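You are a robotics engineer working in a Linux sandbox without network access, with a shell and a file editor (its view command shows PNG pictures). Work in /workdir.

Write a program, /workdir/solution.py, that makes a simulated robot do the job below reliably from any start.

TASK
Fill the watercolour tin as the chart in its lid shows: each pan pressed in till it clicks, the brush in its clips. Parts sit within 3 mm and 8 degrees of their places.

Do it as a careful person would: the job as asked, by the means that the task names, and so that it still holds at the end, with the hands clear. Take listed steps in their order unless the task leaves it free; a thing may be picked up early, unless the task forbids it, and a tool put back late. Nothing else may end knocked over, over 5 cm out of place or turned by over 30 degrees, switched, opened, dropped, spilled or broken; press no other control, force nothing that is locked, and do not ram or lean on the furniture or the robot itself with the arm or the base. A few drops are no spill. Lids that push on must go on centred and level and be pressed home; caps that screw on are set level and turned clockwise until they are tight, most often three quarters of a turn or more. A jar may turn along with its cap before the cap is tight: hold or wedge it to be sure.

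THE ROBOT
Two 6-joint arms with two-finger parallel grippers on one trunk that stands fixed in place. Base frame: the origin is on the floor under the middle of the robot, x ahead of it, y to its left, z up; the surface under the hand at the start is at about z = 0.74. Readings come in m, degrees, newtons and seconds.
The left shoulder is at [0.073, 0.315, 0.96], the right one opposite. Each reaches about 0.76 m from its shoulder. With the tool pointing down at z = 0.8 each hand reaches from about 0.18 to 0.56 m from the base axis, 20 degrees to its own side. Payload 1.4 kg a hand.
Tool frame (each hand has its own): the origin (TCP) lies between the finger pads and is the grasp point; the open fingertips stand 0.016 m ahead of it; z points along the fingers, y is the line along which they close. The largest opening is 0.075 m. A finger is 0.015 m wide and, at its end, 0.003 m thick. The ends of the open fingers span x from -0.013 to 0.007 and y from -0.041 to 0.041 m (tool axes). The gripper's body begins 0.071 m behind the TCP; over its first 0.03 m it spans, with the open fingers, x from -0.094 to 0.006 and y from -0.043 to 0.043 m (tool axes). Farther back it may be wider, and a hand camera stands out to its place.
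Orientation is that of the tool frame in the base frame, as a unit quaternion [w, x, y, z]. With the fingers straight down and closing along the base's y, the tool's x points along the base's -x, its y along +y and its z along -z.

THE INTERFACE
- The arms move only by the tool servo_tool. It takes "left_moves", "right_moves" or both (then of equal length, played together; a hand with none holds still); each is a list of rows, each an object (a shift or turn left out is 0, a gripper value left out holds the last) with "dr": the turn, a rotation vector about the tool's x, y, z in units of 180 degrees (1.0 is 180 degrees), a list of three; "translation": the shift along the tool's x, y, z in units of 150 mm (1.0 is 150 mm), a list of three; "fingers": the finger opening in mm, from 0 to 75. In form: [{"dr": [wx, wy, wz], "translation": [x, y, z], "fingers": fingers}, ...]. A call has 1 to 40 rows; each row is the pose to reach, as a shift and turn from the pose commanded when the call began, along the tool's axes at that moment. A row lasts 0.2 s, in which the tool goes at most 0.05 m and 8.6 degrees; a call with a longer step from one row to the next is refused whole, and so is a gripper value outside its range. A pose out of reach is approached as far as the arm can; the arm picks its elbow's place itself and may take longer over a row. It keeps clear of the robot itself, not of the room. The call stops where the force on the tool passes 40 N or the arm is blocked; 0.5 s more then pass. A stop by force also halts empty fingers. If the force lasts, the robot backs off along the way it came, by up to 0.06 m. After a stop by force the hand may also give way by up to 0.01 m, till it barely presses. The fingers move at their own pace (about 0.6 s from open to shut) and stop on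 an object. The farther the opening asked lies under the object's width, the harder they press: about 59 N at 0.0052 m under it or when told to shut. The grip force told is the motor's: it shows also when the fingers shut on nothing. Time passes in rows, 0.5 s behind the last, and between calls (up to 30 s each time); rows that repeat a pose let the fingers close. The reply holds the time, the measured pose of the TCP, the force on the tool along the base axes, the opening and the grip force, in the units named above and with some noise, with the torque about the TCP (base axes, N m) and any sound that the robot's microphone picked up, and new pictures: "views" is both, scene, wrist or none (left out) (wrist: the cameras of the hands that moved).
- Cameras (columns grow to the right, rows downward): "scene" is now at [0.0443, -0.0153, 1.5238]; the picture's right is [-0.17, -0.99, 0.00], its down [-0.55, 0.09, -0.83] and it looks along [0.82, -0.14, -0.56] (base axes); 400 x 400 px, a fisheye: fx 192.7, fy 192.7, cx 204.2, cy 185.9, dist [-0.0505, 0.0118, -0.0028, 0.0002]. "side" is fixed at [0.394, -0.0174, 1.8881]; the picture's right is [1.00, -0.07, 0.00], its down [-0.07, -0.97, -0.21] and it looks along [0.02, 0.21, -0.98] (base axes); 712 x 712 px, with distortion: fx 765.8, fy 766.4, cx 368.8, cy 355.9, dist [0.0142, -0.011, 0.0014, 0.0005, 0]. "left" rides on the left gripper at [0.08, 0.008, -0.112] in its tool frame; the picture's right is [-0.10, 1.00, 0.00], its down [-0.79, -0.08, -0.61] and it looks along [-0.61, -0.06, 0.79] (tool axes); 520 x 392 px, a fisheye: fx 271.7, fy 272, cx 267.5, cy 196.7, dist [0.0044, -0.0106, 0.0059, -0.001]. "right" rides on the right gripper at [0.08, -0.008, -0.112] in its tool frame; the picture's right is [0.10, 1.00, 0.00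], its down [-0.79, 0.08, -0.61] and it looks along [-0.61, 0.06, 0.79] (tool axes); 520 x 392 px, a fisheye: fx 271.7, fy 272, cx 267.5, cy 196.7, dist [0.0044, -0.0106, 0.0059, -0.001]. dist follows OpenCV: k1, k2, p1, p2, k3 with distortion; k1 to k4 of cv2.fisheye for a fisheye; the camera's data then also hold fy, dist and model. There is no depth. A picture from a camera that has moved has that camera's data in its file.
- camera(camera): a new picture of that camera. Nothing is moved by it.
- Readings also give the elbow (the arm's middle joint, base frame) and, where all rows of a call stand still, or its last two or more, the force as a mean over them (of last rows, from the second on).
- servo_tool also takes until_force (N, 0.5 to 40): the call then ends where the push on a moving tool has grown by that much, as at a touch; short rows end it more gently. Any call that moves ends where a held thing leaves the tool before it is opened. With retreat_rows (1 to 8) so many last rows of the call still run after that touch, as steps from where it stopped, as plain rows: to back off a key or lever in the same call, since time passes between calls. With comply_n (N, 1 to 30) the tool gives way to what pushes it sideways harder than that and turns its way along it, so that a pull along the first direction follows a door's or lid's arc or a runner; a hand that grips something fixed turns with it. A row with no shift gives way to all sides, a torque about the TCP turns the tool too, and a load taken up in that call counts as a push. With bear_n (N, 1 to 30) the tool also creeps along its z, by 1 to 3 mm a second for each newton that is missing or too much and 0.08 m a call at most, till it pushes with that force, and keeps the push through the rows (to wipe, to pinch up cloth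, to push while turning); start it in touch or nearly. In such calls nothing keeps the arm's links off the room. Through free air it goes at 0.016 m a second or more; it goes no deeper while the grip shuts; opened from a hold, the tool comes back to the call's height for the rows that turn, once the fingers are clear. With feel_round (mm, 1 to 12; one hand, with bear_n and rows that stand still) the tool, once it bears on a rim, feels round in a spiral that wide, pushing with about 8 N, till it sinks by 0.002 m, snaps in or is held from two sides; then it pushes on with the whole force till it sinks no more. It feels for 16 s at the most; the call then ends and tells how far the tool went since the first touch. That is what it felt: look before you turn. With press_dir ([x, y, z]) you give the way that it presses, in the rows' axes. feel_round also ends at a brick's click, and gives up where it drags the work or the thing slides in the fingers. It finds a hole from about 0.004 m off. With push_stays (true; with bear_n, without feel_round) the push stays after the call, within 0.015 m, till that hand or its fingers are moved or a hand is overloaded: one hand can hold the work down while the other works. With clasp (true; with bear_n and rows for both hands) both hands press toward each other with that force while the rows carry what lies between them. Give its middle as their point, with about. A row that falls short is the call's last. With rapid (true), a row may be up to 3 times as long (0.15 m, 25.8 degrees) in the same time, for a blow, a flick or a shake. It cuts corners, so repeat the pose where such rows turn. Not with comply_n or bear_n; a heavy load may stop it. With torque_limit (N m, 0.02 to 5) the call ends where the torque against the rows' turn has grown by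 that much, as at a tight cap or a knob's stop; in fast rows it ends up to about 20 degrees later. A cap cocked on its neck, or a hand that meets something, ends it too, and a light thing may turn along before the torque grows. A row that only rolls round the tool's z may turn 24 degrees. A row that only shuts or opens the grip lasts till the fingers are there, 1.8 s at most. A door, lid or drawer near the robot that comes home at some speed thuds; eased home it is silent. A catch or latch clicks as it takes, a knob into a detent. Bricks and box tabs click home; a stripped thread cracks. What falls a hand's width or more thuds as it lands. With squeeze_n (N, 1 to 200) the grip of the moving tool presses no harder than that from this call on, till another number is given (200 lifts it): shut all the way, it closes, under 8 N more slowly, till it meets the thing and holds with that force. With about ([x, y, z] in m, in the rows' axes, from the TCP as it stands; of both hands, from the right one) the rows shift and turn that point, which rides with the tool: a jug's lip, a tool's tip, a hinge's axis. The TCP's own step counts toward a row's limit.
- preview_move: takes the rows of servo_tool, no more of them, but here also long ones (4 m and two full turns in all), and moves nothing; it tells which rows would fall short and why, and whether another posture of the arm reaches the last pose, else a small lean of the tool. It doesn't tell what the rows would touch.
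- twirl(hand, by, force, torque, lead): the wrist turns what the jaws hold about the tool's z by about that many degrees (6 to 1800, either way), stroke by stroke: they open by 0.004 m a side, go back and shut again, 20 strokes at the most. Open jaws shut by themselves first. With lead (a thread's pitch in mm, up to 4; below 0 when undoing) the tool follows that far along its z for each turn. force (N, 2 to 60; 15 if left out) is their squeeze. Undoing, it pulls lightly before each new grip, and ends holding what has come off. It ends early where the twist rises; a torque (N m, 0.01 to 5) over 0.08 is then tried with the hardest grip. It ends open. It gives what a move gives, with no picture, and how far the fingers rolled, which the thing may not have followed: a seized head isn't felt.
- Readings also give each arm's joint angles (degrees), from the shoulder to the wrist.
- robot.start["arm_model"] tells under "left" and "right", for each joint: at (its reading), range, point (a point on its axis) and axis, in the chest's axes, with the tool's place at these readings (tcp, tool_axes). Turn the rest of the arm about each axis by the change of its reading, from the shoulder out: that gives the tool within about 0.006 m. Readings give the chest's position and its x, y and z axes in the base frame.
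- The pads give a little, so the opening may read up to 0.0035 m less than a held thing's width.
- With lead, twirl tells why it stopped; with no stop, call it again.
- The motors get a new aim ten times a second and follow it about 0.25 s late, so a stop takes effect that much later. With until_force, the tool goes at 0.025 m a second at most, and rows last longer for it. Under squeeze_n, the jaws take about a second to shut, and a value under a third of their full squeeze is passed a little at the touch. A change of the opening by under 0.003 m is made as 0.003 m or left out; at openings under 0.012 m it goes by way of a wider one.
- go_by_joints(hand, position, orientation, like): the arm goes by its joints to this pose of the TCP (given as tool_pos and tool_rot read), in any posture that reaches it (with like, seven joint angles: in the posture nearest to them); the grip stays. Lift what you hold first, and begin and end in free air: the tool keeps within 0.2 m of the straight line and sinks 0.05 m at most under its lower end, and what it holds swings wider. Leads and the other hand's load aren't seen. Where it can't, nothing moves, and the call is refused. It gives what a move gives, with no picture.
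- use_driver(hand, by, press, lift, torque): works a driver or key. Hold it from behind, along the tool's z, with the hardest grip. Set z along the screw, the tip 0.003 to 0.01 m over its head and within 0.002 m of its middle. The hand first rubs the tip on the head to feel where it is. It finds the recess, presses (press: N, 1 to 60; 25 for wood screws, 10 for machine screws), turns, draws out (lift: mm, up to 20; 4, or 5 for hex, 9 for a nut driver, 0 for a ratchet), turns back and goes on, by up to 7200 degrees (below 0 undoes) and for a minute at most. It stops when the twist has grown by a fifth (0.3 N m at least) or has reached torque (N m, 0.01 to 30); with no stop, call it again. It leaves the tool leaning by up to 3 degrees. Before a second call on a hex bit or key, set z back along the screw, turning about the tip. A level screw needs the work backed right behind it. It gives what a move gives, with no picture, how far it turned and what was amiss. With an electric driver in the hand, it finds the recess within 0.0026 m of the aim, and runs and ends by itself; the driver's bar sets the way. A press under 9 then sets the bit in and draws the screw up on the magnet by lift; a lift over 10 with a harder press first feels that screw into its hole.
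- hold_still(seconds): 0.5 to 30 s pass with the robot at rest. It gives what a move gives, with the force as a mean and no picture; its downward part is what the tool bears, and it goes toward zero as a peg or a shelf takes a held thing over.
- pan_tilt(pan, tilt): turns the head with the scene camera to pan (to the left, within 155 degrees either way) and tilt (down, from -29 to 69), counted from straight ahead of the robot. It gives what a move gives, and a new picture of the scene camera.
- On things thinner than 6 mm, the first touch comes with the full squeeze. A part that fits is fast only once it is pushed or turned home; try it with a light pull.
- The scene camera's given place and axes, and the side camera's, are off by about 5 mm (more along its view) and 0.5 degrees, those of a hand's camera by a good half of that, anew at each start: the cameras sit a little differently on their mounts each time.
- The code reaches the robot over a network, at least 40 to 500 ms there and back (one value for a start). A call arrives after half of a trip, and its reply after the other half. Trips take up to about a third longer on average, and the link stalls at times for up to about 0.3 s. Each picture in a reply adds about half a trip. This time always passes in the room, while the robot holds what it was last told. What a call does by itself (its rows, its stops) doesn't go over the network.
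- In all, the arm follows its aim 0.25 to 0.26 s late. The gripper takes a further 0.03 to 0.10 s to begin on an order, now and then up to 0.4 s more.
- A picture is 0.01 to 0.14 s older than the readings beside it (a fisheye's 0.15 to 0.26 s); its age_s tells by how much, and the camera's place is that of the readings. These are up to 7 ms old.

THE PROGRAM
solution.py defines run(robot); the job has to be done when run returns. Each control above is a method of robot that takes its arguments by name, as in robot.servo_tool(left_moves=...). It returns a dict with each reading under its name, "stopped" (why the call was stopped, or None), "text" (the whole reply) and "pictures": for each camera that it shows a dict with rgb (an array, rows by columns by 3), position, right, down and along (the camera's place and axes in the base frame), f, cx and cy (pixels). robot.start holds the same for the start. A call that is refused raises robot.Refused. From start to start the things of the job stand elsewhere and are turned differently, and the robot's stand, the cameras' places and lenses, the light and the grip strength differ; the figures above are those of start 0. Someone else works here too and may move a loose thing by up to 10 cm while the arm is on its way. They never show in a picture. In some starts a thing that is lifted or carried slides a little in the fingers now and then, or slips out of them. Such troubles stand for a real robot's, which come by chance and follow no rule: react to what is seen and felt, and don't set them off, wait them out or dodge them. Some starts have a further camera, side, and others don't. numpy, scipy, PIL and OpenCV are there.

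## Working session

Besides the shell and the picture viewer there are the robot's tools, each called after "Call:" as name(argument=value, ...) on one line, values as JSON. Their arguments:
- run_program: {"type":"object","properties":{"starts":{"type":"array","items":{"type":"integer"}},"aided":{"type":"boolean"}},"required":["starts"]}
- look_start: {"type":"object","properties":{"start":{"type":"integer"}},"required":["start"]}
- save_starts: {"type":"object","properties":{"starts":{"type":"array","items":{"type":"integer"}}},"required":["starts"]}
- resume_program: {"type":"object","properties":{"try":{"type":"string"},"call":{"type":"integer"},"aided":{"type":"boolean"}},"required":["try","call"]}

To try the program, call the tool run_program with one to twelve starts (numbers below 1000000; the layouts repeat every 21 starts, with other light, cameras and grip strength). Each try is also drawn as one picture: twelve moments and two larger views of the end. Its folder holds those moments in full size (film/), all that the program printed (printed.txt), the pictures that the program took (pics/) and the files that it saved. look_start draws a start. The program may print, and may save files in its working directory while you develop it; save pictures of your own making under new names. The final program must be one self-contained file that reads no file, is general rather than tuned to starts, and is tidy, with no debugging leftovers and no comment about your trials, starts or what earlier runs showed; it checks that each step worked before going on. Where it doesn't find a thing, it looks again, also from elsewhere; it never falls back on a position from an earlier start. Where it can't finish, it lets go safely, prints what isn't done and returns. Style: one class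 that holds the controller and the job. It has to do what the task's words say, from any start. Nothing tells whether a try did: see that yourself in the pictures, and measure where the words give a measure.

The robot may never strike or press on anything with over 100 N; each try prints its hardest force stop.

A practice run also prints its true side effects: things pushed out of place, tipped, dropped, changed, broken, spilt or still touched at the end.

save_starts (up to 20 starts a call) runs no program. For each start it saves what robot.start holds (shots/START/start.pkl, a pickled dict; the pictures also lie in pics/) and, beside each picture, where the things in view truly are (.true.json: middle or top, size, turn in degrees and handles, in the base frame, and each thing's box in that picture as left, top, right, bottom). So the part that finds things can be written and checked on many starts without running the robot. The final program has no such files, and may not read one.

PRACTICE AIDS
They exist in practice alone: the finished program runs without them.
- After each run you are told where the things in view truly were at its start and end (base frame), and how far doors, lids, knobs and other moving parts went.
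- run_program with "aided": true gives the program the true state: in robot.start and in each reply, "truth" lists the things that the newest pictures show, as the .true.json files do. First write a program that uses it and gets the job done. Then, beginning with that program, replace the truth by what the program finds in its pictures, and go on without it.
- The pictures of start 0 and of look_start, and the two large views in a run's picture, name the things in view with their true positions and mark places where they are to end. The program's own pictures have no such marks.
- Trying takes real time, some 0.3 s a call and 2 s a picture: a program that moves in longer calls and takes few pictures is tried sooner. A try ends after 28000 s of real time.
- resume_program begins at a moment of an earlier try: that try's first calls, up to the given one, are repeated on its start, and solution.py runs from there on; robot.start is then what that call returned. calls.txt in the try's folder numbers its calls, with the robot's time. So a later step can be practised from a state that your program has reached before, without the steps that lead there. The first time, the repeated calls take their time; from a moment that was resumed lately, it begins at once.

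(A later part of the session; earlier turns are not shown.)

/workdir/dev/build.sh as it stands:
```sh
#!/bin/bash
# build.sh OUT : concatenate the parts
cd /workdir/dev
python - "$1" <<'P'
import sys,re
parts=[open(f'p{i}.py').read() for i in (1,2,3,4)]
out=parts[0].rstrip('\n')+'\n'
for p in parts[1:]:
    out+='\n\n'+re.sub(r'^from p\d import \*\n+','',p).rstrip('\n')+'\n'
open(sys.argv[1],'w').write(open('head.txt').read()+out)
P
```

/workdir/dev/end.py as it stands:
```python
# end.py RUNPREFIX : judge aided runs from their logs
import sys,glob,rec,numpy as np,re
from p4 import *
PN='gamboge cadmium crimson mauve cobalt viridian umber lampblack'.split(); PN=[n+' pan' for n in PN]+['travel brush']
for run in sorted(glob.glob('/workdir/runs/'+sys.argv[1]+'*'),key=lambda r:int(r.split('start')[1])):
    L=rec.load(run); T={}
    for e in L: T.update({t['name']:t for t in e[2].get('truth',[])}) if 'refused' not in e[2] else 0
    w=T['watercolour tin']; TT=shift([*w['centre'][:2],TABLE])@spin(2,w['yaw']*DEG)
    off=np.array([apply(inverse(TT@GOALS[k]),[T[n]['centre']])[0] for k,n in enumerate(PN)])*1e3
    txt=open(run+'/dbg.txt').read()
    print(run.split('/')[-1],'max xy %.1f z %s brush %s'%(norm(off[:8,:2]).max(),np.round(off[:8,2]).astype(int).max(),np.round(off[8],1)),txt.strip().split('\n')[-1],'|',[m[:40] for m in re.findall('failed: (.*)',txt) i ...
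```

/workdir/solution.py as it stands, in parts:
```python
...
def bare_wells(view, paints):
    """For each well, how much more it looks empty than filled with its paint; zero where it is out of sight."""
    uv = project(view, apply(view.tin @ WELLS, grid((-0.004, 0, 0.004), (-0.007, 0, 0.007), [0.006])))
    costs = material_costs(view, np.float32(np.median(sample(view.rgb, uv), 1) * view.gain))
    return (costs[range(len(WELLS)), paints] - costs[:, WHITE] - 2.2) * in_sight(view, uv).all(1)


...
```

Call:
run_program(starts=[417,420,401,415], aided=true)

```text
start 417: the program ran to its end; ended at 2290 s after 760 calls; force stops 0; side effects: none; picture: runs/057_start417/film.png
truly, at the start (base frame, m): watercolour tin middle [0.476, -0.028, 0.746], turned 168.0 degrees; travel brush middle [0.476, -0.22, 0.762], turned -90.0 degrees; gamboge pan middle [0.471, 0.196, 0.754], turned 58.0 degrees; cadmium pan middle [0.518, -0.292, 0.754], turned -141.0 degrees; crimson pan middle [0.575, 0.2, 0.754], turned -90.0 degrees; mauve pan middle [0.524, -0.223, 0.754], turned 148.0 degrees; cobalt pan middle [0.479, 0.256, 0.754], turned -100.0 degrees; viridian pan middle [0.622, 0.122, 0.75], turned -60.0 degrees; umber pan middle [0.618, -0.261, 0.752], turned 63.0 degrees; lampblack pan middle [0.595, 0.27, 0.754], turned 98.0 degrees; pan board middle [0.538, 0.2, 0.744], turned -90.0 degrees; turquoise pan middle [0.575, 0.15, 0.754], turned -90.0 degrees; watercolour tin lid middle [0.462, -0.097, 0.795], turned to 112.0 degrees (shut 0.0, open 112.0); brush board middle [0.538, -0.22, 0.751], turned -90.0 degrees; rose pan middle [0.568, -0.201, 0.754], turned -90.0 degrees
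truly, at the end (base frame, m): watercolour tin middle [0.474, -0.031, 0.746], turned 167.0 degrees; travel brush middle [0.48, -0.002, 0.752], turned 168.0 degrees; gamboge pan middle [0.547, -0.056, 0.751], turned 168.0 degrees; cadmium pan middle [0.526, -0.051, 0.751], turned 168.0 degrees; crimson pan middle [0.504, -0.046, 0.751], turned 168.0 degrees; mauve pan middle [0.483, -0.041, 0.751], turned 167.0 degrees; cobalt pan middle [0.461, -0.036, 0.751], turned 167.0 degrees; viridian pan middle [0.44, -0.032, 0.751], turned -12.0 degrees; umber pan middle [0.418, -0.027, 0.751], turned 167.0 degrees; lampblack pan middle [0.397, -0.022, 0.751], turned -13.0 degrees; brush board middle [0.537, -0.22, 0.751], turned -90.0 degrees
truly, parts that move: watercolour tin lid turns from 0 (shut) to 112 (open) degrees: 112 at the start, 112 to 112 on the way, 112 at the end; paper table etching paper drawer slides from 0 (shut) to 381 (open) mm: 0 at the start, 0 to 0 on the way, 0 at the end
seated [0, 1, 2, 3, 4, 5, 6, 7, 8] tries [3 1 5 4 4 2 2 2 2]

start 420: the program ran to its end; ended at 1600 s after 564 calls; force stops 0; side effects: none; picture: runs/057_start420/film.png
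truly, at the start (base frame, m): watercolour tin middle [0.527, 0.088, 0.746], turned -85.0 degrees; travel brush middle [0.476, -0.12, 0.762], turned -90.0 degrees; gamboge pan middle [0.467, 0.23, 0.754], turned -91.0 degrees; cadmium pan middle [0.622, -0.039, 0.746], turned 25.0 degrees; crimson pan middle [0.606, 0.304, 0.754], turned 168.0 degrees; mauve pan middle [0.61, -0.154, 0.754], turned -4.0 degrees; cobalt pan middle [0.453, 0.346, 0.751], turned 128.0 degrees; viridian pan middle [0.546, 0.358, 0.754], turned 85.0 degrees; umber pan middle [0.517, -0.163, 0.754], turned 36.0 degrees; lampblack pan middle [0.525, 0.258, 0.754], turned -85.0 degrees; pan board middle [0.538, 0.3, 0.744], turned -90.0 degrees; turquoise pan middle [0.575, 0.25, 0.754], turned -90.0 degrees; watercolour tin lid middle [0.597, 0.094, 0.795], turned to 112.0 degrees (shut 0.0, open 112.0); brush board middle [0.538, -0.12, 0.751], turned -90.0 degrees; rose pan middle [0.568, -0.101, 0.754], turned -90.0 degrees
truly, at the end (base frame, m): watercolour tin middle [0.529, 0.091, 0.746], turned -85.0 degrees; travel brush middle [0.5, 0.089, 0.753], turned -84.0 degrees; gamboge pan middle [0.53, 0.168, 0.751], turned -85.0 degrees; cadmium pan middle [0.532, 0.146, 0.751], turned 96.0 degrees; crimson pan middle [0.534, 0.124, 0.751], turned 95.0 degrees; mauve pan middle [0.536, 0.102, 0.751], turned -84.0 degrees; cobalt pan middle [0.538, 0.08, 0.751], turned 96.0 degrees; viridian pan middle [0.541, 0.058, 0.751], turned 95.0 degrees; umber pan middle [0.542, 0.037, 0.751], turned 95.0 degrees; lampblack pan middle [0.545, 0.015, 0.751], turned -85.0 degrees; pan board middle [0.538, 0.3, 0.744], turned -90.0 degrees
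truly, parts that move: watercolour tin lid turns from 0 (shut) to 112 (open) degrees: 112 at the start, 111.2 to 112 on the way, 112 at the end
seated [0, 1, 2, 3, 4, 5, 6, 7, 8] tries [1 2 1 2 3 2 1 1 3]

start 401: the program ran to its end; ended at 2626 s after 877 calls; force stops 0; side effects: none; picture: runs/057_start401/film.png
truly, at the start (base frame, m): watercolour tin middle [0.456, 0.006, 0.746], turned 164.0 degrees; travel brush middle [0.426, -0.17, 0.762], turned -90.0 degrees; gamboge pan middle [0.51, 0.221, 0.754], turned 79.0 degrees; cadmium pan middle [0.483, -0.102, 0.754], turned 81.0 degrees; crimson pan middle [0.387, 0.171, 0.75], turned 96.0 degrees; mauve pan middle [0.455, -0.249, 0.753], turned -9.0 degrees; cobalt pan middle [0.559, 0.314, 0.752], turned 24.0 degrees; viridian pan middle [0.42, 0.313, 0.754], turned 167.0 degrees; umber pan middle [0.518, -0.189, 0.754], turned -90.0 degrees; lampblack pan middle [0.468, 0.297, 0.754], turned -90.0 degrees; pan board middle [0.481, 0.241, 0.744], turned -95.0 degrees; turquoise pan middle [0.513, 0.188, 0.754], turned -95.0 degrees; brush board middle [0.488, -0.17, 0.751], turned -90.0 degrees; watercolour tin lid middle [0.437, -0.062, 0.795], turned to 112.0 degrees (shut 0.0, open 112.0); rose pan middle [0.518, -0.151, 0.754], turned -90.0 degrees; etching paper middle [0.77, 0.19, 0.85], its own corners [[0.695, 0.095, 0.85], [0.845, 0.095, 0.85], [0.845, 0.285, 0.85], [0.695, 0.285, 0.85]], 100% lying open
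truly, at the end (base frame, m): watercolour tin middle [0.452, -0.004, 0.746], turned 161.0 degrees; travel brush middle [0.461, 0.025, 0.752], turned 161.0 degrees; gamboge pan middle [0.522, -0.036, 0.751], turned 161.0 degrees; cadmium pan middle [0.501, -0.029, 0.751], turned -19.0 degrees; crimson pan middle [0.48, -0.022, 0.751], turned -19.0 degrees; mauve pan middle [0.459, -0.015, 0.751], turned 161.0 degrees; cobalt pan middle [0.439, -0.008, 0.751], turned -19.0 degrees; viridian pan middle [0.418, -0.001, 0.751], turned 161.0 degrees; umber pan middle [0.397, 0.006, 0.751], turned 161.0 degrees; lampblack pan middle [0.376, 0.013, 0.751], turned -19.0 degrees; pan board middle [0.481, 0.241, 0.744], turned -95.0 degrees; turquoise pan middle [0.513, 0.188, 0.754], turned -95.0 degrees; brush board middle [0.488, -0.17, 0.751], turned -90.0 degrees
truly, parts that move: watercolour tin lid turns from 0 (shut) to 112 (open) degrees: 112 at the start, 107.1 to 112 on the way, 112 at the end; paper table etching paper drawer slides from 0 (shut) to 381 (open) mm: 0 at the start, 0 to 0 on the way, 0 at the end
seated [0, 1, 2, 3, 4, 5, 6, 7, 8] tries [5 7 8 2 4 1 3 1 2]

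start 415: the program ran to its end; ended at 1866 s after 711 calls; force stops 0; side effects: none; picture: runs/057_start415/film.png
truly, at the start (base frame, m): watercolour tin middle [0.512, 0.134, 0.746], turned 16.0 degrees; travel brush middle [0.426, -0.12, 0.762], turned -90.0 degrees; gamboge pan middle [0.43, 0.356, 0.754], turned 170.0 degrees; cadmium pan middle [0.57, -0.034, 0.75], turned -80.0 degrees; crimson pan middle [0.583, 0.373, 0.749], turned -3.0 degrees; mauve pan middle [0.504, -0.042, 0.753], turned -48.0 degrees; cobalt pan middle [0.449, 0.264, 0.754], turned 52.0 degrees; viridian pan middle [0.525, 0.35, 0.754], turned -90.0 degrees; umber pan middle [0.568, -0.148, 0.752], turned -81.0 degrees; lampblack pan middle [0.474, 0.373, 0.754], turned -67.0 degrees; brush board middle [0.488, -0.12, 0.751], turned -90.0 degrees; rose pan middle [0.518, -0.101, 0.754], turned -90.0 degrees; pan board middle [0.488, 0.3, 0.744], turned -90.0 degrees
truly, at the end (base frame, m): watercolour tin middle [0.509, 0.135, 0.746], turned 16.0 degrees; travel brush middle [0.517, 0.106, 0.752], turned 16.0 degrees; gamboge pan middle [0.433, 0.122, 0.751], turned -164.0 degrees; cadmium pan middle [0.454, 0.128, 0.751], turned 16.0 degrees; crimson pan middle [0.475, 0.134, 0.751], turned 16.0 degrees; mauve pan middle [0.496, 0.14, 0.751], turned -164.0 degrees; cobalt pan middle [0.517, 0.146, 0.751], turned 17.0 degrees; viridian pan middle [0.539, 0.152, 0.751], turned 16.0 degrees; umber pan middle [0.56, 0.158, 0.751], turned 16.0 degrees; lampblack pan middle [0.581, 0.164, 0.751], turned 16.0 degrees; pan board middle [0.488, 0.3, 0.744], turned -90.0 degrees; watercolour tin lid middle [0.49, 0.203, 0.795], turned to 112.0 degrees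 (shut 0.0, open 112.0); turquoise pan middle [0.525, 0.25, 0.754], turned -90.0 degrees
truly, parts that move: watercolour tin lid turns from 0 (shut) to 112 (open) degrees: 112 at the start, 112 to 112 on the way, 112 at the end; paper table etching paper drawer slides from 0 (shut) to 381 (open) mm: 0 at the start, 0 to 0 on the way, 0 at the end
seated [0, 1, 2, 3, 4, 5, 6, 7, 8] tries [4 5 6 3 2 1 2 3 2]
```

```bash
cd /workdir/dev; ./build.sh /workdir/solution.py; r=$(ls ../runs | tail -1 | cut -c1-3); python end.py $r; for d in ../runs/${r}_*; do echo == $d; grep -E "FAKE|BARE|CHECKED|UNSEAT|failed|edge" $d/dbg.txt | cut -c1-150; done
```

```text
057_start401 max xy 1.1 z 0 brush [ 0.9 -0.4  0. ] 877 t=2626 cpu 213 | ['the pan does not go into its well', 'there is no way to take the thing to its', 'there is no way to take the thing to its', 'there is no way to take the thing to its', 'there is no way to take the thing to its', 'stopped in row 14 (left hand): the held ', 'the fingers do not hold the thing', 'the fingers do not hold the thing', 'the pan does not go into its well']
057_start415 max xy 0.7 z 0 brush [-0.3 -0.1  0. ] 711 t=1866 cpu 144 | ['the pan does not go into its well']
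057_start417 max xy 0.9 z 0 brush [0.7 0.4 0. ] 760 t=2290 cpu 176 | ['the thing lies otherwise than it seemed', 'the pan does not go into its well', 'the pan does not go into its well']
057_start420 max xy 1.1 z 0 brush [-0.5  0.9  1. ] 564 t=1600 cpu 135 | ['the pan does not go into its well']
== ../runs/057_start401
 48 edge 0.645 tin [456.8   6.9 164.7] chart [0 1 2 3 4 5 6 7] 27.49306851276496 cpu 25
116 A step failed: the pan does not go into its well
162 A step failed: there is no way to take the thing to its place
166 A step failed: there is no way to take the thing to its place
170 A step failed: there is no way to take the thing to its place
174 A step failed: there is no way to take the thing to its place
230 FAKE SEAT umber pan
316 A step failed: stopped in row 14 (left hand): the held thing left the tool; the commanded pose is now the measured one
318 A step failed: the fingers do not hold the thing
540   UNSEAT gamboge pan
540   UNSEAT cadmium pan
540   UNSEAT crimson pan
627 A step failed: the fingers do not hold the thing
748   BARE [ -0.  -15.2 -22.8 -17.3 -13.4 -20.4   3.1  -6.3]
750   BARE [-13.2 -14.5 -22.1 -15.1 -12.  -18.3   2.6  -7.2]
752   BARE [-12.7 -14.4 -22.2 -15.4 -12.5 -19.6   2.4  -0. ]
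752 CHECKED [0, 1, 2, 3, 4, 5, 7, 8]
822 A step failed: the pan does not go into its well
872   BARE [-13.6 -15.  -22.8 -17.2 -13.7 -21.2 -12.9  -6. ]
874   BARE [-12.5 -14.6 -22.6 -16.4 -13.3 -20.  -12.3  -4.7]
876   BARE [-11.  -13.6 -17.6 -10.5  -8.3 -14.6 -10.8  -5.8]
876 CHECKED [0, 1, 2, 3, 4, 5, 6, 7, 8]
== ../runs/057_start415
 50 edge 0.642 tin [512.9 134.   15.7] chart [0 1 2 3 4 5 6 7] 33.81982410007035 cpu 25
167 FAKE SEAT cobalt pan
266 A step failed: the pan does not go into its well
392   UNSEAT gamboge pan
392   UNSEAT cadmium pan
392   UNSEAT crimson pan
508 A step failed: the thing is not where it was
669   BARE [-11.7 -14.5 -22.5 -18.7   3.3 -22.  -13.4  -6.2]
671   BARE [-12.7 -15.  -22.5 -17.2   4.3 -21.  -13.6  -6.4]
673   BARE [-11.3 -14.2 -21.9 -18.1   4.  -20.5 -12.8  -6.3]
673 CHECKED [0, 1, 2, 3, 5, 6, 7, 8]
706   BARE [-11.7 -14.2 -22.4 -18.8 -14.6 -22.  -13.4  -6. ]
708   BARE [-13.4 -14.  -22.4 -17.2 -13.1 -21.1 -13.4  -6.3]
710   BARE [-10.8 -14.3 -21.9 -17.9 -14.  -20.4 -12.7  -6.5]
710 CHECKED [0, 1, 2, 3, 4, 5, 6, 7, 8]
== ../runs/057_start417
 48 edge 0.699 tin [478.  -27.3 168.1] chart [0 1 2 3 4 5 6 7] 23.54703574253487 cpu 42
 60 A step failed: the thing lies otherwise than it seemed
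154 FAKE SEAT mauve pan
451 A step failed: the pan does not go into its well
531   BARE [-14.9 -13.8 -21.8   5.1 -11.5 -18.8  -8.5  -8.2]
533   BARE [-14.1 -13.6 -21.4   4.4 -10.7 -17.2  -8.6  -8.1]
535   BARE [-12.4 -12.7 -20.7   5.1 -10.6 -17.9  -7.9  -0. ]
535 CHECKED [0, 1, 2, 4, 5, 6, 7, 8]
627 A step failed: the pan does not go into its well
667   UNSEAT crimson pan
667   UNSEAT mauve pan
667   UNSEAT cobalt pan
755   BARE [-14.7 -13.8 -21.8 -15.4 -11.8 -17.9  -8.9  -8.2]
759   BARE [-12.1 -12.6 -20.9 -12.8 -10.1 -17.1  -7.7  -0. ]
759 CHECKED [0, 1, 2, 3, 4, 5, 6, 7, 8]
== ../runs/057_start420
 48 edge 0.669 tin [525.4  88.7 -85. ] chart [0 1 2 3 4 5 6 7] 43.73488112658372 cpu 26
103 FAKE SEAT cobalt pan
166 A step failed: the pan does not go into its well
509   BARE [  0.   -0.  -22.9 -19.1   4.5 -22.3 -13.6  -6.1]
511   BARE [-13.7 -12.1 -23.1 -17.8   4.4 -19.2  -8.4  -0.6]
513   BARE [-13.7 -13.6 -17.6 -12.4   4.7 -14.1  -6.   -0.3]
513 CHECKED [0, 1, 2, 3, 5, 6, 7, 8]
521 A step failed: the thing is not where it was
559   BARE [  0.   -0.  -22.8 -18.8 -14.6 -22.2 -13.7  -6.1]
561   BARE [-13.3 -13.2 -23.  -17.3 -13.4 -19.5  -8.2  -0.4]
563   BARE [-14.6 -15.1 -18.6 -12.8  -9.7 -14.5  -4.8  -0.3]
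563 CHECKED [0, 1, 2, 3, 4, 5, 6, 7, 8]
```

```bash
cd /workdir/dev; sed -i 's/costs\[:, WHITE\] - 2.2)/costs[:, WHITE] - 2.7)/' p3.py; grep -vE "settle|  line | F \[|  load |sink" ../runs/057_start401/dbg.txt | awk '$1>=49 && $1<=232' | cut -c1-150
```

```text
 50   plan left final 5.1 pitch 20 w 30 up 1.00 [-35.  70. -49. -43.   5.  23.]
 52   meas True err [0.9 1.1 0.1] tilt 0/0 misfit 0.114
 54   meas True err [1.3 1.1 0.1] tilt 0/0 misfit 0.202
 59   held [ 3.1  0.  16.3] gap 0.0288 True
 59   plan left final 4.2 pitch 21 w 30 up 1.00 [-35.  69. -46. -46.   6.  23.]
 63   plan left final 4.2 pitch 20 w 30 up 1.00 [-35.  70. -47. -45.   5.  23.]
116 A step failed: the pan does not go into its well
116 RECOVER
118   plan left stop 12.8 pitch 21 w 30 up 1.00 [-35.  26.  35. -66. -22. -81.]
120   plan left stop 12.8 pitch 20 w 30 up 1.00 [-35.  27.  35. -66. -22. -80.]
129   review err [ 1.5 -0.1 -0.5] tilt 0/0 False
129   left gamboge pan true [243.4 -62.7  -5. ] yaw 76 tilt 0
129 HANDLE gamboge pan t=396 err [ 1.5 -0.1 -0.5] tilt 0/0
131   plan right final 8.2 pitch 20 w 30 up 1.00 [ 32.  67. -42. -40. -13. -46.]
135   meas True err [ 2.   0.4 -0. ] tilt 0/0 misfit 0.035
137   meas True err [ 3.1  0.3 -0. ] tilt 0/0 misfit 0.044
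140   held [ 5.1 -0.  19.2] gap 0.0288 True
140   plan right final 6.9 pitch 20 w 30 up 1.00 [ 32.  66. -41. -40. -13. -46.]
144   plan right final 6.8 pitch 20 w 30 up 1.00 [ 31.  67. -43. -39. -12. -46.]
156    heard snap
158   DONE gamboge pan true [-0.5  0.5  0. ] yaw 0 tilt 0
158 HANDLE cadmium pan t=488 err [ 2.   5.2 -7.6] tilt 0/0
162 A step failed: there is no way to take the thing to its place
162 RECOVER
164 HANDLE cadmium pan t=506 err [ 3.3 -1.  -7.7] tilt 0/0
166 A step failed: there is no way to take the thing to its place
166 RECOVER
168 HANDLE cadmium pan t=521 err [ 1.7  0.3 -7.7] tilt 0/0
170 A step failed: there is no way to take the thing to its place
170 RECOVER
172 HANDLE cadmium pan t=538 err [ 5.  -1.9 -7.8] tilt 0/0
174 A step failed: there is no way to take the thing to its place
174 RECOVER
176 HANDLE mauve pan t=553 err [ 0.7 -1.2 -0.1] tilt 33/30
178   plan right stop 6.2 pitch -28 w 19 up 1.00 [-24.  38.  31. -59.  27. -64.]
180   meas True err [ 0.  -2.9  0.3] tilt 33/30 misfit 0.059
182   meas True err [ 0.4 -2.1 -0.6] tilt 24/30 misfit 0.066
186   held [-3.4 -0.  14.4] gap 0.0179 False
186   plan right stop 6.0 pitch -28 w 19 up 1.00 [-24.  38.  31. -59.  28. -63.]
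190   no tin False
190   plan right stop 6.1 pitch -28 w 19 up 1.00 [-24.  39.  31. -59.  28. -63.]
203   no tin False
203   review err [ 0.4 -2.  -0.2] tilt 0/0 False
203   left mauve pan true [ 28.7 310.7  -5. ] yaw 15 tilt 0
203 HANDLE mauve pan t=642 err [ 0.4 -2.  -0.2] tilt 0/0
205   plan right final 1.9 pitch 10 w 30 up 1.00 [ 35.  62. -32. -37.  -6. -50.]
207   meas True err [-0.5 -2.6 -0.2] tilt 0/0 misfit 0.053
209   meas True err [-0.2 -2.2 -0.1] tilt 0/0 misfit 0.072
212   held [ 0.3  0.  17.1] gap 0.029 True
212   plan right final 1.8 pitch 10 w 30 up 1.00 [ 35.  61. -31. -38.  -6. -50.]
216   plan right final 1.8 pitch 10 w 30 up 1.00 [ 35.  62. -32. -37.  -6. -50.]
228    heard snap
230   DONE mauve pan true [-0.7 -0.4  0. ] yaw 0 tilt 0
230 FAKE SEAT umber pan
230 HANDLE crimson pan t=718 err [2.  0.4 2.1] tilt 26/19
```

```bash
cd /workdir; ls; ls dev; cat dev/build.sh; wc -l dev/p*.py solution.py
```

```text
dev
pics
runs
shots
solution.py
start0
__pycache__
a1.py
a2.py
a3.pkl
a3.py
a4.py
a5.py
a6.py
a7.py
an1.py
an2.pkl
an2.py
an3.py
an4.py
an5.py
an6.py
an7.py
an8.pkl
an8.py
au.npy
au1.py
au2.py
au3.py
ba1.py
ba2.pkl
ba2.py
ba3.pkl
ba3.py
ba4.pkl
ba4.py
build.sh
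built.py
c2.py
cam.py
cand_a.pkl
chk.py
cl.py
col1.pkl
col1.py
col2.py
collect.py
cols.pkl
crop.py
d1.py
d2.py
d3.py
d4.py
d5.py
d6.py
d7.py
data.py
dbg.py
e1.py
e11.py
e12.py
e13.py
e14.py
e2.py
e3.py
e4.py
e5.py
e6.py
e7.py
e8.py
e9.py
ed.py
ef.py
end.py
exp1.py
exp2.py
f1.py
f2.py
f3.py
f4.py
f5.py
fake.py
fb1.py
fing.py
g1.pkl
g1.py
g2.py
g3.py
g4.pkl
g4.py
g5.pkl
g5.py
g6.py
g7.py
g8.py
g9.py
h.py
h1.py
h2.py
h3.py
h3_0.pkl
h3_1.pkl
h4.py
he1.py
he2.py
head.txt
heads.pkl
inhand.pkl
k2.py
kin.py
l1.py
l2.pkl
l2.py
l3.py
l4.pkl
l4.py
l4_base.pkl
l4_clip.pkl
l5.py
l6.py
l6b.py
l7.py
l8.py
lag1.pkl
lag1.py
lag2.py
lag3.py
lg.sh
lidtr.py
log009.pkl
log014.pkl
m1.png
m2.png
meas.py
mont.py
mount.py
mounts.pkl
offs.pkl
ov.py
ov2.py
p1.py
p2.py
p2_old.py
p3.py
p3_v2.py
p4.py
p4_old.py
p4_v2.py
p4_v3.py
pb2.pkl
pb2.py
pb3.py
pba.py
pf.py
pm.py
pv.py
reach.py
rec.py
rect.py
rl.py
s1.py
s2.py
s3.py
s4.pkl
s4.py
s5.py
show.py
sm.sh
snap.py
st1.py
summ.py
t.png
t051.txt
t1.py
t10.py
t11.py
t12.py
t13.py
t14.py
t15.py
t16.py
t17.py
t18.py
t2.py
t3.py
t4.py
t4_012.pkl
t4_345.pkl
t5.py
t6.py
t7.py
t7.sh
t8.py
t9.py
tile.py
tins.pkl
tr.py
tr2.py
v1.py
v10
v2.py
v3.py
v4
v5
v6
v7
v8
v9
wrapper.py
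x1.py
x2.py
x3.py
x4.py
x5.py
x6.py
y1.py
y2.py
y2a.pkl
y2b.pkl
y3.py
y4.py
y5.py
y6.py
y6a.txt
z1.pkl
z1.py
z2.pkl
z2.py
z3.pkl
z3.py
z4.py
z5.py
z6.py
z7.py
#!/bin/bash
# build.sh OUT : concatenate the parts
cd /workdir/dev
python - "$1" <<'P'
import sys,re
parts=[open(f'p{i}.py').read() for i in (1,2,3,4)]
out=parts[0].rstrip('\n')+'\n'
for p in parts[1:]:
    out+='\n\n'+re.sub(r'^from p\d import \*\n+','',p).rstrip('\n')+'\n'
open(sys.argv[1],'w').write(open('head.txt').read()+out)
P
   208 dev/p1.py
   256 dev/p2.py
   251 dev/p2_old.py
   517 dev/p3.py
   395 dev/p3_v2.py
  1111 dev/p4.py
   622 dev/p4_old.py
   715 dev/p4_v2.py
   806 dev/p4_v3.py
    45 dev/pb2.py
    30 dev/pb3.py
    32 dev/pba.py
    34 dev/pf.py
    10 dev/pm.py
     9 dev/pv.py
  2095 solution.py
  7136 total
```

```bash
cd /workdir/dev; sed -n 1,400p p4.py
```

```text
from p3 import *


# ---------------------------------------------------------------- the job

BRUSH_SLOT = 8
GOALS = np.concatenate([WELLS, [CLIPS]])
PAN_TURNS, BRUSH_TURNS = spin(2, [0, np.pi]), spin(0, [0.0])
PAN_GRASPS = pinches((0, 90), np.arange(-30, 56, 5), 0.001)
DEEP_GRASPS = pinches((0, 90, 180, 270), np.arange(-70, 71, 7), -0.001)
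# Grasps that are not square to the thing (turns about the tool's x and z), and what speaks against each.
SKEWS = np.array([(s * a, s * b, 3 + (a + b) / 5) for a, b in ((12, 0), (0, 12), (0, 24), (24, 0)) for s in (-1, 1)])
BRUSH_GRASPS = (shift(grid([0], (0, -0.003, 0.003, -0.007, 0.007), [0]))[:, None]
                @ pinches((0, 180), np.arange(-15, 41, 5), -0.002)).reshape(-1, 4, 4)
PAN_POKES = pokes((0, 90), np.arange(-20, 31, 5), 0.006)
# Ways of setting a pan down (turns about its x and y), and what speaks against each.
POSTURES = np.array([(0, 0, 0)] + [(s * x, s * y, cost) for s in (-1, 1) for x, y, cost in (
    (20, 0, 1.3), (35, 0, 2.3), (90, 0, 14), (105, 0, 18), (0, 20, 1.3), (0, 35, 2.3), (0, 90, 10), (0, 105, 12), (0, 113, 15))])
TIN_PARTS = ([(shift((0, s * 0.0445, 0.0065)), np.array([0.103, 0.0015, 0.0065])) for s in (-1, 1)]
             + [(shift((s * 0.1015, 0, 0.0065)), np.array([0.0015, 0.046, 0.0065])) for s in (-1, 1)]
             + [(shift((0, WELL_Y, 0.0045)), np.array([0.089, 0.0175, 0.0045]))])
HAND = hand_balls(0.04)
HAND_BODY = HAND[HAND[:, 2] < -0.06]
SIGHT_LINE = np.linspace((0.075, 0, -0.105, 0.012), (0.012, 0, -0.003, 0.012), 8)
ROBOT_BODY = [(shift((0, 0, 0.5)), np.array([0.155, 1, 0.355])), (shift((0, 0, 1)), np.array([0.11, 1, 1]))]
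BODY_ROOM = 0.035
CLICK_FORCES = (8, 14, 19, 24)
# What is estimated: for each arm six joint offsets and a twist of its base, then the lid's angle, then the tin's x, y and heading.
ARM_STATE, LID_STATE = {"left": slice(0, 12), "right": slice(12, 24)}, 24
ARM_UNITS = np.array([DEG] * 9 + [0.001] * 3)
ARM_MEAN = ARM_UNITS * (0, 0.3, 0.3, 0, 0, 0, 0, -0.45, 0, 0, 0, 1.5)
ARM_SPREAD = ARM_UNITS * (0.55, 0.4, 0.5, 1.8, 1.6, 1.8, 0.3, 0.3, 0.05, 12, 8, 1.5)
ARM_NOISE = np.diag([0.2 * DEG] * 3 + [0.0006] * 3 + [0.1 * DEG]) ** 2


def tin_pose(state):
    return shift(state[..., -3:] * (1, 1, 0) + TABLE * UP) @ spin(2, state[..., -1])


def nearest_turn(pose, turns, other):
    """Of the poses in which a thing looks the same, the one turned most like the other."""
    options = pose @ turns
    return options[(options[:, :3, :3] * other[:3, :3]).sum((1, 2)).argmax()]


def certainty(costs):
    """By how much the best paint explains a colour better than the next one."""
    return np.diff(np.sort(costs), axis=-1)[..., 0]


def new_pan(pose, paint=None):
    """A loose pan, whose paint may be known from its history."""
    past = np.zeros(WHITE) if paint is None else 12.0 * (np.arange(WHITE) != paint)
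    return SimpleNamespace(half=PAN, turns=PAN_TURNS, pose=pose, sightings=[], past=past, colour=past, tries=0, flat=False)


def beside(sighting, point):
    """How far the line of sight to a sighting passes by a point."""
    return norm(np.cross(point - place(sighting.pose), unit(place(sighting.pose) - place(sighting.view.pose))))


def squared(grasps):
    """Grasps as they are once the shut fingers have turned the thing square to them and centred it."""
    closing = grasps[:, :3, 1]
    axis = np.sign(closing) * (np.abs(closing) == np.abs(closing).max(1, keepdims=True))
    angle = np.arccos(np.minimum((closing * axis).sum(1, keepdims=True), 1))
    grasps = twist(np.hstack([angle * unit(np.cross(closing, axis)), 0 * axis])) @ grasps
    return frame(grasps[:, :3, :3], place(grasps) * (axis == 0))


def width(thing, grasp):
    return round(2 * thing.half @ np.abs(grasp[:3, 1]), 3)


class Job:
    """Moves the arms, keeps track of the things on the table and fills the tin."""

    def __init__(self, robot):
        self.robot, self.reply = robot, robot.start
        self.base = {hand: shift(np.add(robot.start["chest position"], at)) for hand, at in SHOULDER.items()}
        self.mount, self.aim, self.drag = dict(CAMERA_MOUNT), {}, {hand: np.zeros(6) for hand in SHOULDER}
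        self.state = np.r_[ARM_MEAN, ARM_MEAN, 0, 0, 0, 0]
        self.doubt = np.diag(np.r_[ARM_SPREAD, ARM_SPREAD, 0.1 * DEG, 1, 1, 1]) ** 2
        self.hand, self.load, self.slot, self.pressed, self.target, self.failed = None, None, None, None, None, False
        self.edge, self.cabinet, self.chart = WORK_AREA[1, 0], -1.0, np.zeros((len(WELLS), WHITE))
        self.pans, self.brush, self.rests, self.misses, self.lookouts, self.glances = [], None, [], [], [], 0
        self.seated, self.clicked, self.empties, self.checked = set(), set(), [], True
        self.tries, self.insertions, self.pokes = np.zeros((3, len(GOALS)), int)

    # ------------------------------------------------------------ where the arms are

    @property
    def tin(self):
        return tin_pose(self.state)

    @property
    def boxes(self):
        return tin_boxes(self.tin, self.state[LID_STATE])

    def joints(self, hand):
        """The joint angles, sharpened by the tool's position and corrected for the joints' play."""
        q = (np.delete(self.reply[hand + "_joint angles"], 2) - JOINT_ZERO) * JOINT_SIGN[hand] * DEG
        slopes = jacobian(self.base[hand], q)
        off = self.reply[hand + "_tool_pos"] - place(forward(self.base[hand], q))
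        q += slopes.T @ np.linalg.solve(slopes @ slopes.T + np.eye(3) / 16, off)
        return q - PLAY * np.clip((self.aim.get(hand, q) - q) / DEAD_BAND, -1, 1)

    def tool(self, hand, q=None, state=None):
        """Where the tool truly is at joint angles q."""
        x = (self.state if state is None else state)[..., ARM_STATE[hand]]
        q = (self.joints(hand) if q is None else q) + x[..., :6]
        return forward(self.base[hand] @ twist(x[..., 6:]), stretched(q, -shortfall(q, x[..., 9:])))

    def reach(self, hand, poses):
        """The joint angles that truly bring the tool to the poses."""
        x = self.state[ARM_STATE[hand]]
        q = plain = backward(self.base[hand] @ twist(x[6:]), poses)
        for _ in range(4):
            q = stretched(plain, shortfall(q, x[9:]))
        return q - x[:6]

    def learn(self, residuals, noise, gate=np.inf):
        """Improve the estimate of the arms and the tin by one Kalman step, unless the residuals are implausible."""
        r = residuals(self.state + 1e-6 * np.eye(len(self.state) + 1, len(self.state), -1))
        slopes = (r[1:] - r[0]).T / 1e-6
        weight = np.linalg.inv(slopes @ self.doubt @ slopes.T + noise)
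        if r[0] @ weight @ r[0] > gate:
            return False
        gain = self.doubt @ slopes.T @ weight
        self.state = self.state - gain @ r[0]
        self.doubt = self.doubt - gain @ slopes @ self.doubt
        self.doubt = (self.doubt + self.doubt.T) / 2
        return True

    # ------------------------------------------------------------ moving

    def anchor(self, hand):
        """Command the pose that the hand has, so that its aim is known."""
        q = self.joints(hand)
        pose = forward(self.base[hand], q)
        self.reply = self.robot.go_by_joints(
            hand=hand, position=place(pose).tolist(), like=list(self.reply[hand + "_joint angles"]),
            orientation=np.roll(Rotation.from_matrix(pose[:3, :3]).as_quat(), 1).tolist())
        self.aim[hand] = q

    def play(self, aims, fingers=None, views="none"):
        """Send the working arm through a list of aims for its joints, in rows as short as need be."""
        hand, path = self.hand, [self.aim[self.hand]]
        for aim in np.clip(aims, JOINT_LOW, JOINT_HIGH):
            poses = forward(self.base[hand], np.linspace(path[-1], aim, 9))
            steps = untwist(inverse(poses[:-1]) @ poses[1:])
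            count = int(8 * max(norm(steps[:, 3:]).max() / 0.044, norm(steps[:, :3]).max() / (7.7 * DEG))) + 1
            path += list(np.linspace(path[-1], aim, count + 1)[1:])
        while len(path) > 1:
            part, path = np.array(path[:41]), path[40:]
            poses = forward(self.base[hand], part)
            rows = [{"dr": (x[:3] / np.pi).tolist(), "translation": (x[3:] / 0.15).tolist()}
                    for x in untwist(inverse(poses[0]) @ poses[1:])]
            if fingers is not None:
                rows[0]["fingers"] = float(min(1000 * fingers, 75))
            start = place(self.tool(hand))
            self.reply = self.robot.servo_tool(**{hand + "_moves": rows}, views=views)
            self.aim[hand] = part[-1]
            self.listen([start, place(self.tool(hand))])
            if self.reply["stopped"] or "out of reach" in self.reply["text"]:
                del self.aim[hand]
                self.aim[hand] = self.joints(hand)
                raise RuntimeError(self.reply["stopped"] or "the arm fell short of its pose")

    def listen(self, way):
        """A click means that the pan being pressed has gone home, a pop that one near the hand's way has sprung loose."""
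        heard = str(self.reply.get("heard"))
        if self.pressed and ("snap" in heard or "click" in heard):
            self.seat(self.pressed)
        if "pop" in heard:
            self.pressed = None
            for slot in self.seated - {BRUSH_SLOT}:
                if norm(place(self.tin @ WELLS[slot]) - way).min() < 0.042:
                    self.unseat(slot)

    def grip(self, opening):
        self.play([self.aim[self.hand]], opening)

    def body_room(self, hand, q):
        """How far the hand stays from the robot's own body at joint angles q."""
        return clearance(forward(self.base[hand], q), HAND, ROBOT_BODY).min(-1)

    def lifted(self, q):
        """The joint angles raised till the hand and its load clear the robot and everything on and around the table."""
        balls = hand_balls(0.05)
        lowest = (apply(self.tool(self.hand, q), balls[:, :3])[:, 2] - balls[:, 3]).min()
        q = rise(q, max(SAFE_HEIGHT + (0.012 if self.load else 0) - lowest, 0))
        for _ in range(3):
            q = stretched(q, max(BODY_ROOM - self.body_room(self.hand, q), 0))
        return q

    def follow(self, path, fingers=None):
        """Move through joint angles, each joint's aim leading it by as much as it lags."""
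        q = self.joints(self.hand)
        lead, aims = self.aim[self.hand] - q, []
        for before, after in zip([q] + path, path):
            lead = np.where(np.abs(after - before) > 0.2 * DEG, np.choose(after > before, usual_lag(after)), lead)
            aims.append(after + lead)
        self.play(aims + aims[-1:], fingers)

    def climb(self, q):
        """The way from joint angles straight up to a safe height, slow while the hand is low."""
        return list(q + np.outer((0, 0.03, 0.06, 0.1, 0.18, 0.38, 0.68, 1), self.lifted(q) - q))

    def travel(self, q, fingers=None):
        """Go up, across and, after coming to rest, straight down to joint angles; the fingers move only once the hand is up."""
        up, down = self.climb(self.joints(self.hand)), self.climb(q)[::-1]
        across = [self.lifted(between) for between in np.linspace(up[-1], down[0], 6)[1:-1]]
        if np.abs(up[-1] - up[0]).max() > DEG:
            self.follow(up[1:])
            self.anchor(self.hand)
        self.follow((across + down[:1] * 4 if np.abs(up[-1] - down[0]).max() > 3 * DEG else []) + down, fingers)

    def head_for(self, tool, height, fingers=None):
        """Travel to some height over a pose of the tool; should the step fail, that pose is shunned later."""
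        self.target = tool
        self.travel(rise(self.reach(self.hand, tool), height), fingers)

    def use(self, hand):
        """Make this the working hand, after putting the other one out of the way."""
        if self.hand not in (hand, None):
            self.travel(np.array([42 if self.hand == "left" else -42, 5, 12, -17, 0, 0]) * DEG)
        if hand not in (self.hand, None):
            self.anchor(hand)
        self.hand = hand

    def lead(self, q, forwards, share=1.0):
        """How far the aims must lead the joints to turn them one way, or a share of that."""
        lag = usual_lag(q)
        return lag.mean(0) + share * (np.choose(forwards, lag) + self.drag[self.hand] * (forwards == (RUN_UP > 0)) - lag.mean(0))

    def holding(self):
        """The aims, eased so that no joint is about to slip."""
        q = self.joints(self.hand)
        return np.clip(self.aim[self.hand], q + self.lead(q, False, 0.55), q + self.lead(q, True, 0.55))

    def settle(self, goal):
        """Move the joints finely. Those of the wrist stick and slip, so they always end with the same short run."""
        q = self.joints(self.hand)
        moving, start = np.abs(goal - q) > FINEST_STEP, goal - RUN_UP
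        first, last = start > q, np.where(RUN_UP, RUN_UP > 0, goal > q)
        there, end = start + self.lead(q, first), goal + self.lead(q, last)
        count = min(3 + int(np.abs(start - q)[moving].max(initial=0) / (0.5 * DEG)), 12)
        aims = [*np.linspace(q + self.lead(q, first, 0.7), there, count), there,
                *np.linspace(start + self.lead(q, last), end, 5), end, end, goal + self.lead(q, last, 0.55)]
        self.play(np.where(moving, aims, self.holding()))
        missed = np.clip(goal - self.joints(self.hand), -0.4 * DEG, 0.4 * DEG)
        self.drag[self.hand] += 0.25 * moving * (RUN_UP != 0) * (missed - 0.3 * self.drag[self.hand])

    def sunk(self, q, held, level):
        """The joint angles with the shoulder alone turned till a frame that rides with the tool is at a level."""
        q = q.copy()
        for _ in range(2):
            heights = (self.tool(self.hand, q + np.outer((0, 1e-4), np.eye(6)[1])) @ held)[:, 2, 3]
            q[1] += (level - heights[0]) * 1e-4 / (heights[1] - heights[0])
        return q

    def line_up(self, target, held, hover, slack):
        """Hover over the target so that a frame that rides with the tool is centred on it after sinking 4 mm.

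        The swing and the elbow cannot be set finely, so the other joints make up for their small errors.
        """
        hand, fine = self.hand, [1, 3, 4, 5]
        gate = shift((hover - 0.004) * UP) @ target
        ideal = self.reach(hand, gate @ inverse(held))
        if leeway(ideal) < -DEG:
            raise RuntimeError("the place has gone out of reach")

        def errors(q):
            poses = self.tool(hand, q) @ held
            return np.concatenate([place(poses) - place(gate), untwist(poses @ inverse(gate))[..., 2:3]], -1)

        for attempt in range(8):
            if self.slot in self.seated:
                return
            q = self.joints(hand)
            miss = errors(self.sunk(q, held, gate[2, 3]))
            if norm(miss * (1, 1, 0, 0.03)) < slack * (1 + attempt / 8) and abs(errors(q)[2] - 0.0045) < 0.0015 + slack:
                return
            goal = np.where(np.abs(ideal - q) > DEG * np.array([0.45, 0, 1.8 / np.cos(q[2] - 14 * DEG), 0, 0, 0]), ideal, q)
            for _ in range(3):
                near = errors(goal + np.vstack([np.zeros(6), 1e-5 * np.eye(6)[fine]]))
                goal[fine] -= np.linalg.solve((near[1:] - near[0]).T / 1e-5, near[0])
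            self.settle(self.sunk(goal, held, gate[2, 3] + 0.0045))

    def sink(self, target, held):
        """Lower a frame that rides with the tool to the target's level, by the shoulder alone."""
        shoulder = np.arange(6) == 1
        for attempt in range(5):
            q, aim = self.joints(self.hand), self.aim[self.hand]
            way = self.sunk(q, held, target[2, 3] + 0.0005) - q
            if way[1] < (0.17 if attempt else 0.08) * DEG or self.slot in self.seated:
                return
            start, end = aim if attempt else q + self.lead(q, True, 0.7), q + way + self.lead(q, True)
            aims = np.linspace(start, np.maximum(end, start + 0.17 * DEG), 3 + min(int(way[1] / (0.1 * DEG)), 10))
            self.play(np.where(shoulder, [*aims, aims[-1]], self.holding()))

    def press(self, forces):
        """Press straight down, harder and harder till the pan clicks, and ease off. Gives False if it sits on an edge."""
        rest, q = self.aim[self.hand], self.joints(self.hand)
        push = -jacobian(self.base[self.hand], q)[2] / STIFFNESS
        most = ((10.3 * DEG - (rest - q) * np.sign(push)) / (np.abs(push) + 1e-9)).min()
        level, entered = TABLE + WELLS[0, 2, 3] + 0.0026 + 0.0004 * self.insertions[self.slot], True
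        for force in np.unique(np.minimum(forces, most)):
            if entered and self.slot not in self.seated:
                self.play(np.linspace(self.aim[self.hand], rest + force * push, 5)[[1, 2, 3, 4, 4]])
                entered = force < 12 or not self.load or (self.tool(self.hand) @ self.load.held)[2, 3] < level - force * GIVE
        self.play(np.linspace(self.aim[self.hand], self.joints(self.hand), 7)[1:])
        return entered

    def back_off(self):
        self.follow(list(rise(self.joints(self.hand), np.array([0.004, 0.008, 0.012]))))

    # ------------------------------------------------------------ looking

    def view(self):
        """A picture from the working hand, with the hand and its load masked."""
        hand = self.hand
        self.play([self.aim[hand]], views="wrist")
        view = make_view(self.reply["pictures"][hand], self.tool(hand) @ self.mount[hand])
        view.gap = self.reply[hand + "_finger_gap"]
        cover_hand(view, self.mount[hand], view.gap)
        classify(view)
        view.bare = view.free.copy()
        if self.load:
            self.check_load()
            self.track_load(view)
        return view

    def head_view(self):
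        self.reply = self.robot.pan_tilt(pan=0, tilt=62)
        picture = self.reply["pictures"]["scene"]
        axes = Rotation.from_matrix(np.array([picture["right"], picture["down"], picture["along"]]).T)
        view = make_view(picture, frame(axes.as_matrix(), picture["position"]))
        classify(view)
        return view

    def look_at(self, point, roll=0.0, lean=0):
        """A view of a point from a safe height; the hand leans, rolls and stands off only as far as it must."""
        point = np.array([point[0], point[1], TABLE + 0.01])
        away = point - place(self.base[self.hand])
        rolls = np.array([np.clip(roll / DEG, -105, 105), 0, 50, -50, 100, -100]) * DEG
        rolls, leans, ahead = grid(rolls, np.arange(lean, 66, 3) * DEG, (0, 0.03, 0.06)).T
        poses = (shift(point + np.outer(ahead, (1, 0, 0))) @ spin(2, np.arctan2(away[1], away[0])) @ spin(1, -leans) @ spin(2, rolls)
                 @ DOWN @ shift(np.outer(-0.14 / np.cos(leans), UP)))
        q = self.reach(self.hand, poses)
        fine = (leeway(q) > 6 * DEG) & (self.body_room(self.hand, q) > BODY_ROOM)
        if not fine.any():
            raise RuntimeError("there is no way to look at that place")
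        lid, half = self.boxes[1]
        blocked = hidden(point, place(poses @ self.mount[self.hand]), [(lid, half + 0.008)])
        best = np.where(fine, leans + 0.2 * np.abs(rolls - roll) + blocked + 100 * ahead, np.inf).argmin()
        self.travel(self.lifted(q[best]), None if self.load else 0.075)
        return self.view()

    def find_mount(self):
        """Measure where the working hand's camera sits, from its view of the fingers against the table."""
        side, best = 1 if self.hand == "left" else -1, 0.5
        for spot in ((0.36, 0.36 * side), (0.36, 0.22 * side), (0.42, 0.42 * side)):
            views = [self.look_at(spot, lean=10)]
            self.play([self.aim[self.hand]] * 4, 0.02)
            mount, share = fit_mount(views + [self.view()], CAMERA_MOUNT[self.hand])
            if share > best:
                self.mount[self.hand], best = mount, share
            if share > 0.75:
                return

    def loosen_tin(self, distance, pose=None):
        """Allow for the tin having moved about this far, or having gone to a new pose."""
        self.doubt[-4:, -4:] += np.diag([min(3 * distance, 0.03) * self.tries.any(), distance, distance, 10 * distance]) ** 2
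        if pose is not None:
            self.state[-3:] = pose[0, 3], pose[1, 3], np.arctan2(pose[1, 0], pose[0, 0])

    def see_tin(self, view, search=False):
        """The tin's pose as the view has it, or None. What the view shows also calibrates the arm and reads the chart."""
        fit = track_tin(view, self.tin, self.state[LID_STATE])
        if search or (fit.shown > 110 and not fit.good):
            fits = [fit] + [track_tin(view, guess, self.state[LID_STATE]) for guess in search_tin(view, self.edge)]
            fit = max(fits, key=lambda fit: fit.count * fit.sure)
        if not fit.good or (search and not fit.sure):
            return None
        hand, q, seen = self.hand, self.joints(self.hand), inverse(view.pose) @ fit.pose
        noise = 4 * np.linalg.inv(fit.stiffness) + ARM_NOISE

        def residuals(state):
            off = untwist(inverse(self.tool(hand, q, state) @ self.mount[hand] @ seen) @ tin_pose(state))
            return np.concatenate([off, state[..., LID_STATE, None] - fit.lid], -1)

        if not self.learn(residuals, noise, 27):
            if not fit.sure or not (search or fit.count > 90 or self.in_tin(place(self.tool(hand))[None])[0]):
                return None
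            self.loosen_tin(0.03, fit.pose)
            if not self.learn(residuals, noise, 50):
                self.doubt[ARM_STATE[hand], ARM_STATE[hand]] += np.diag(0.2 * ARM_SPREAD) ** 2
                return None
```

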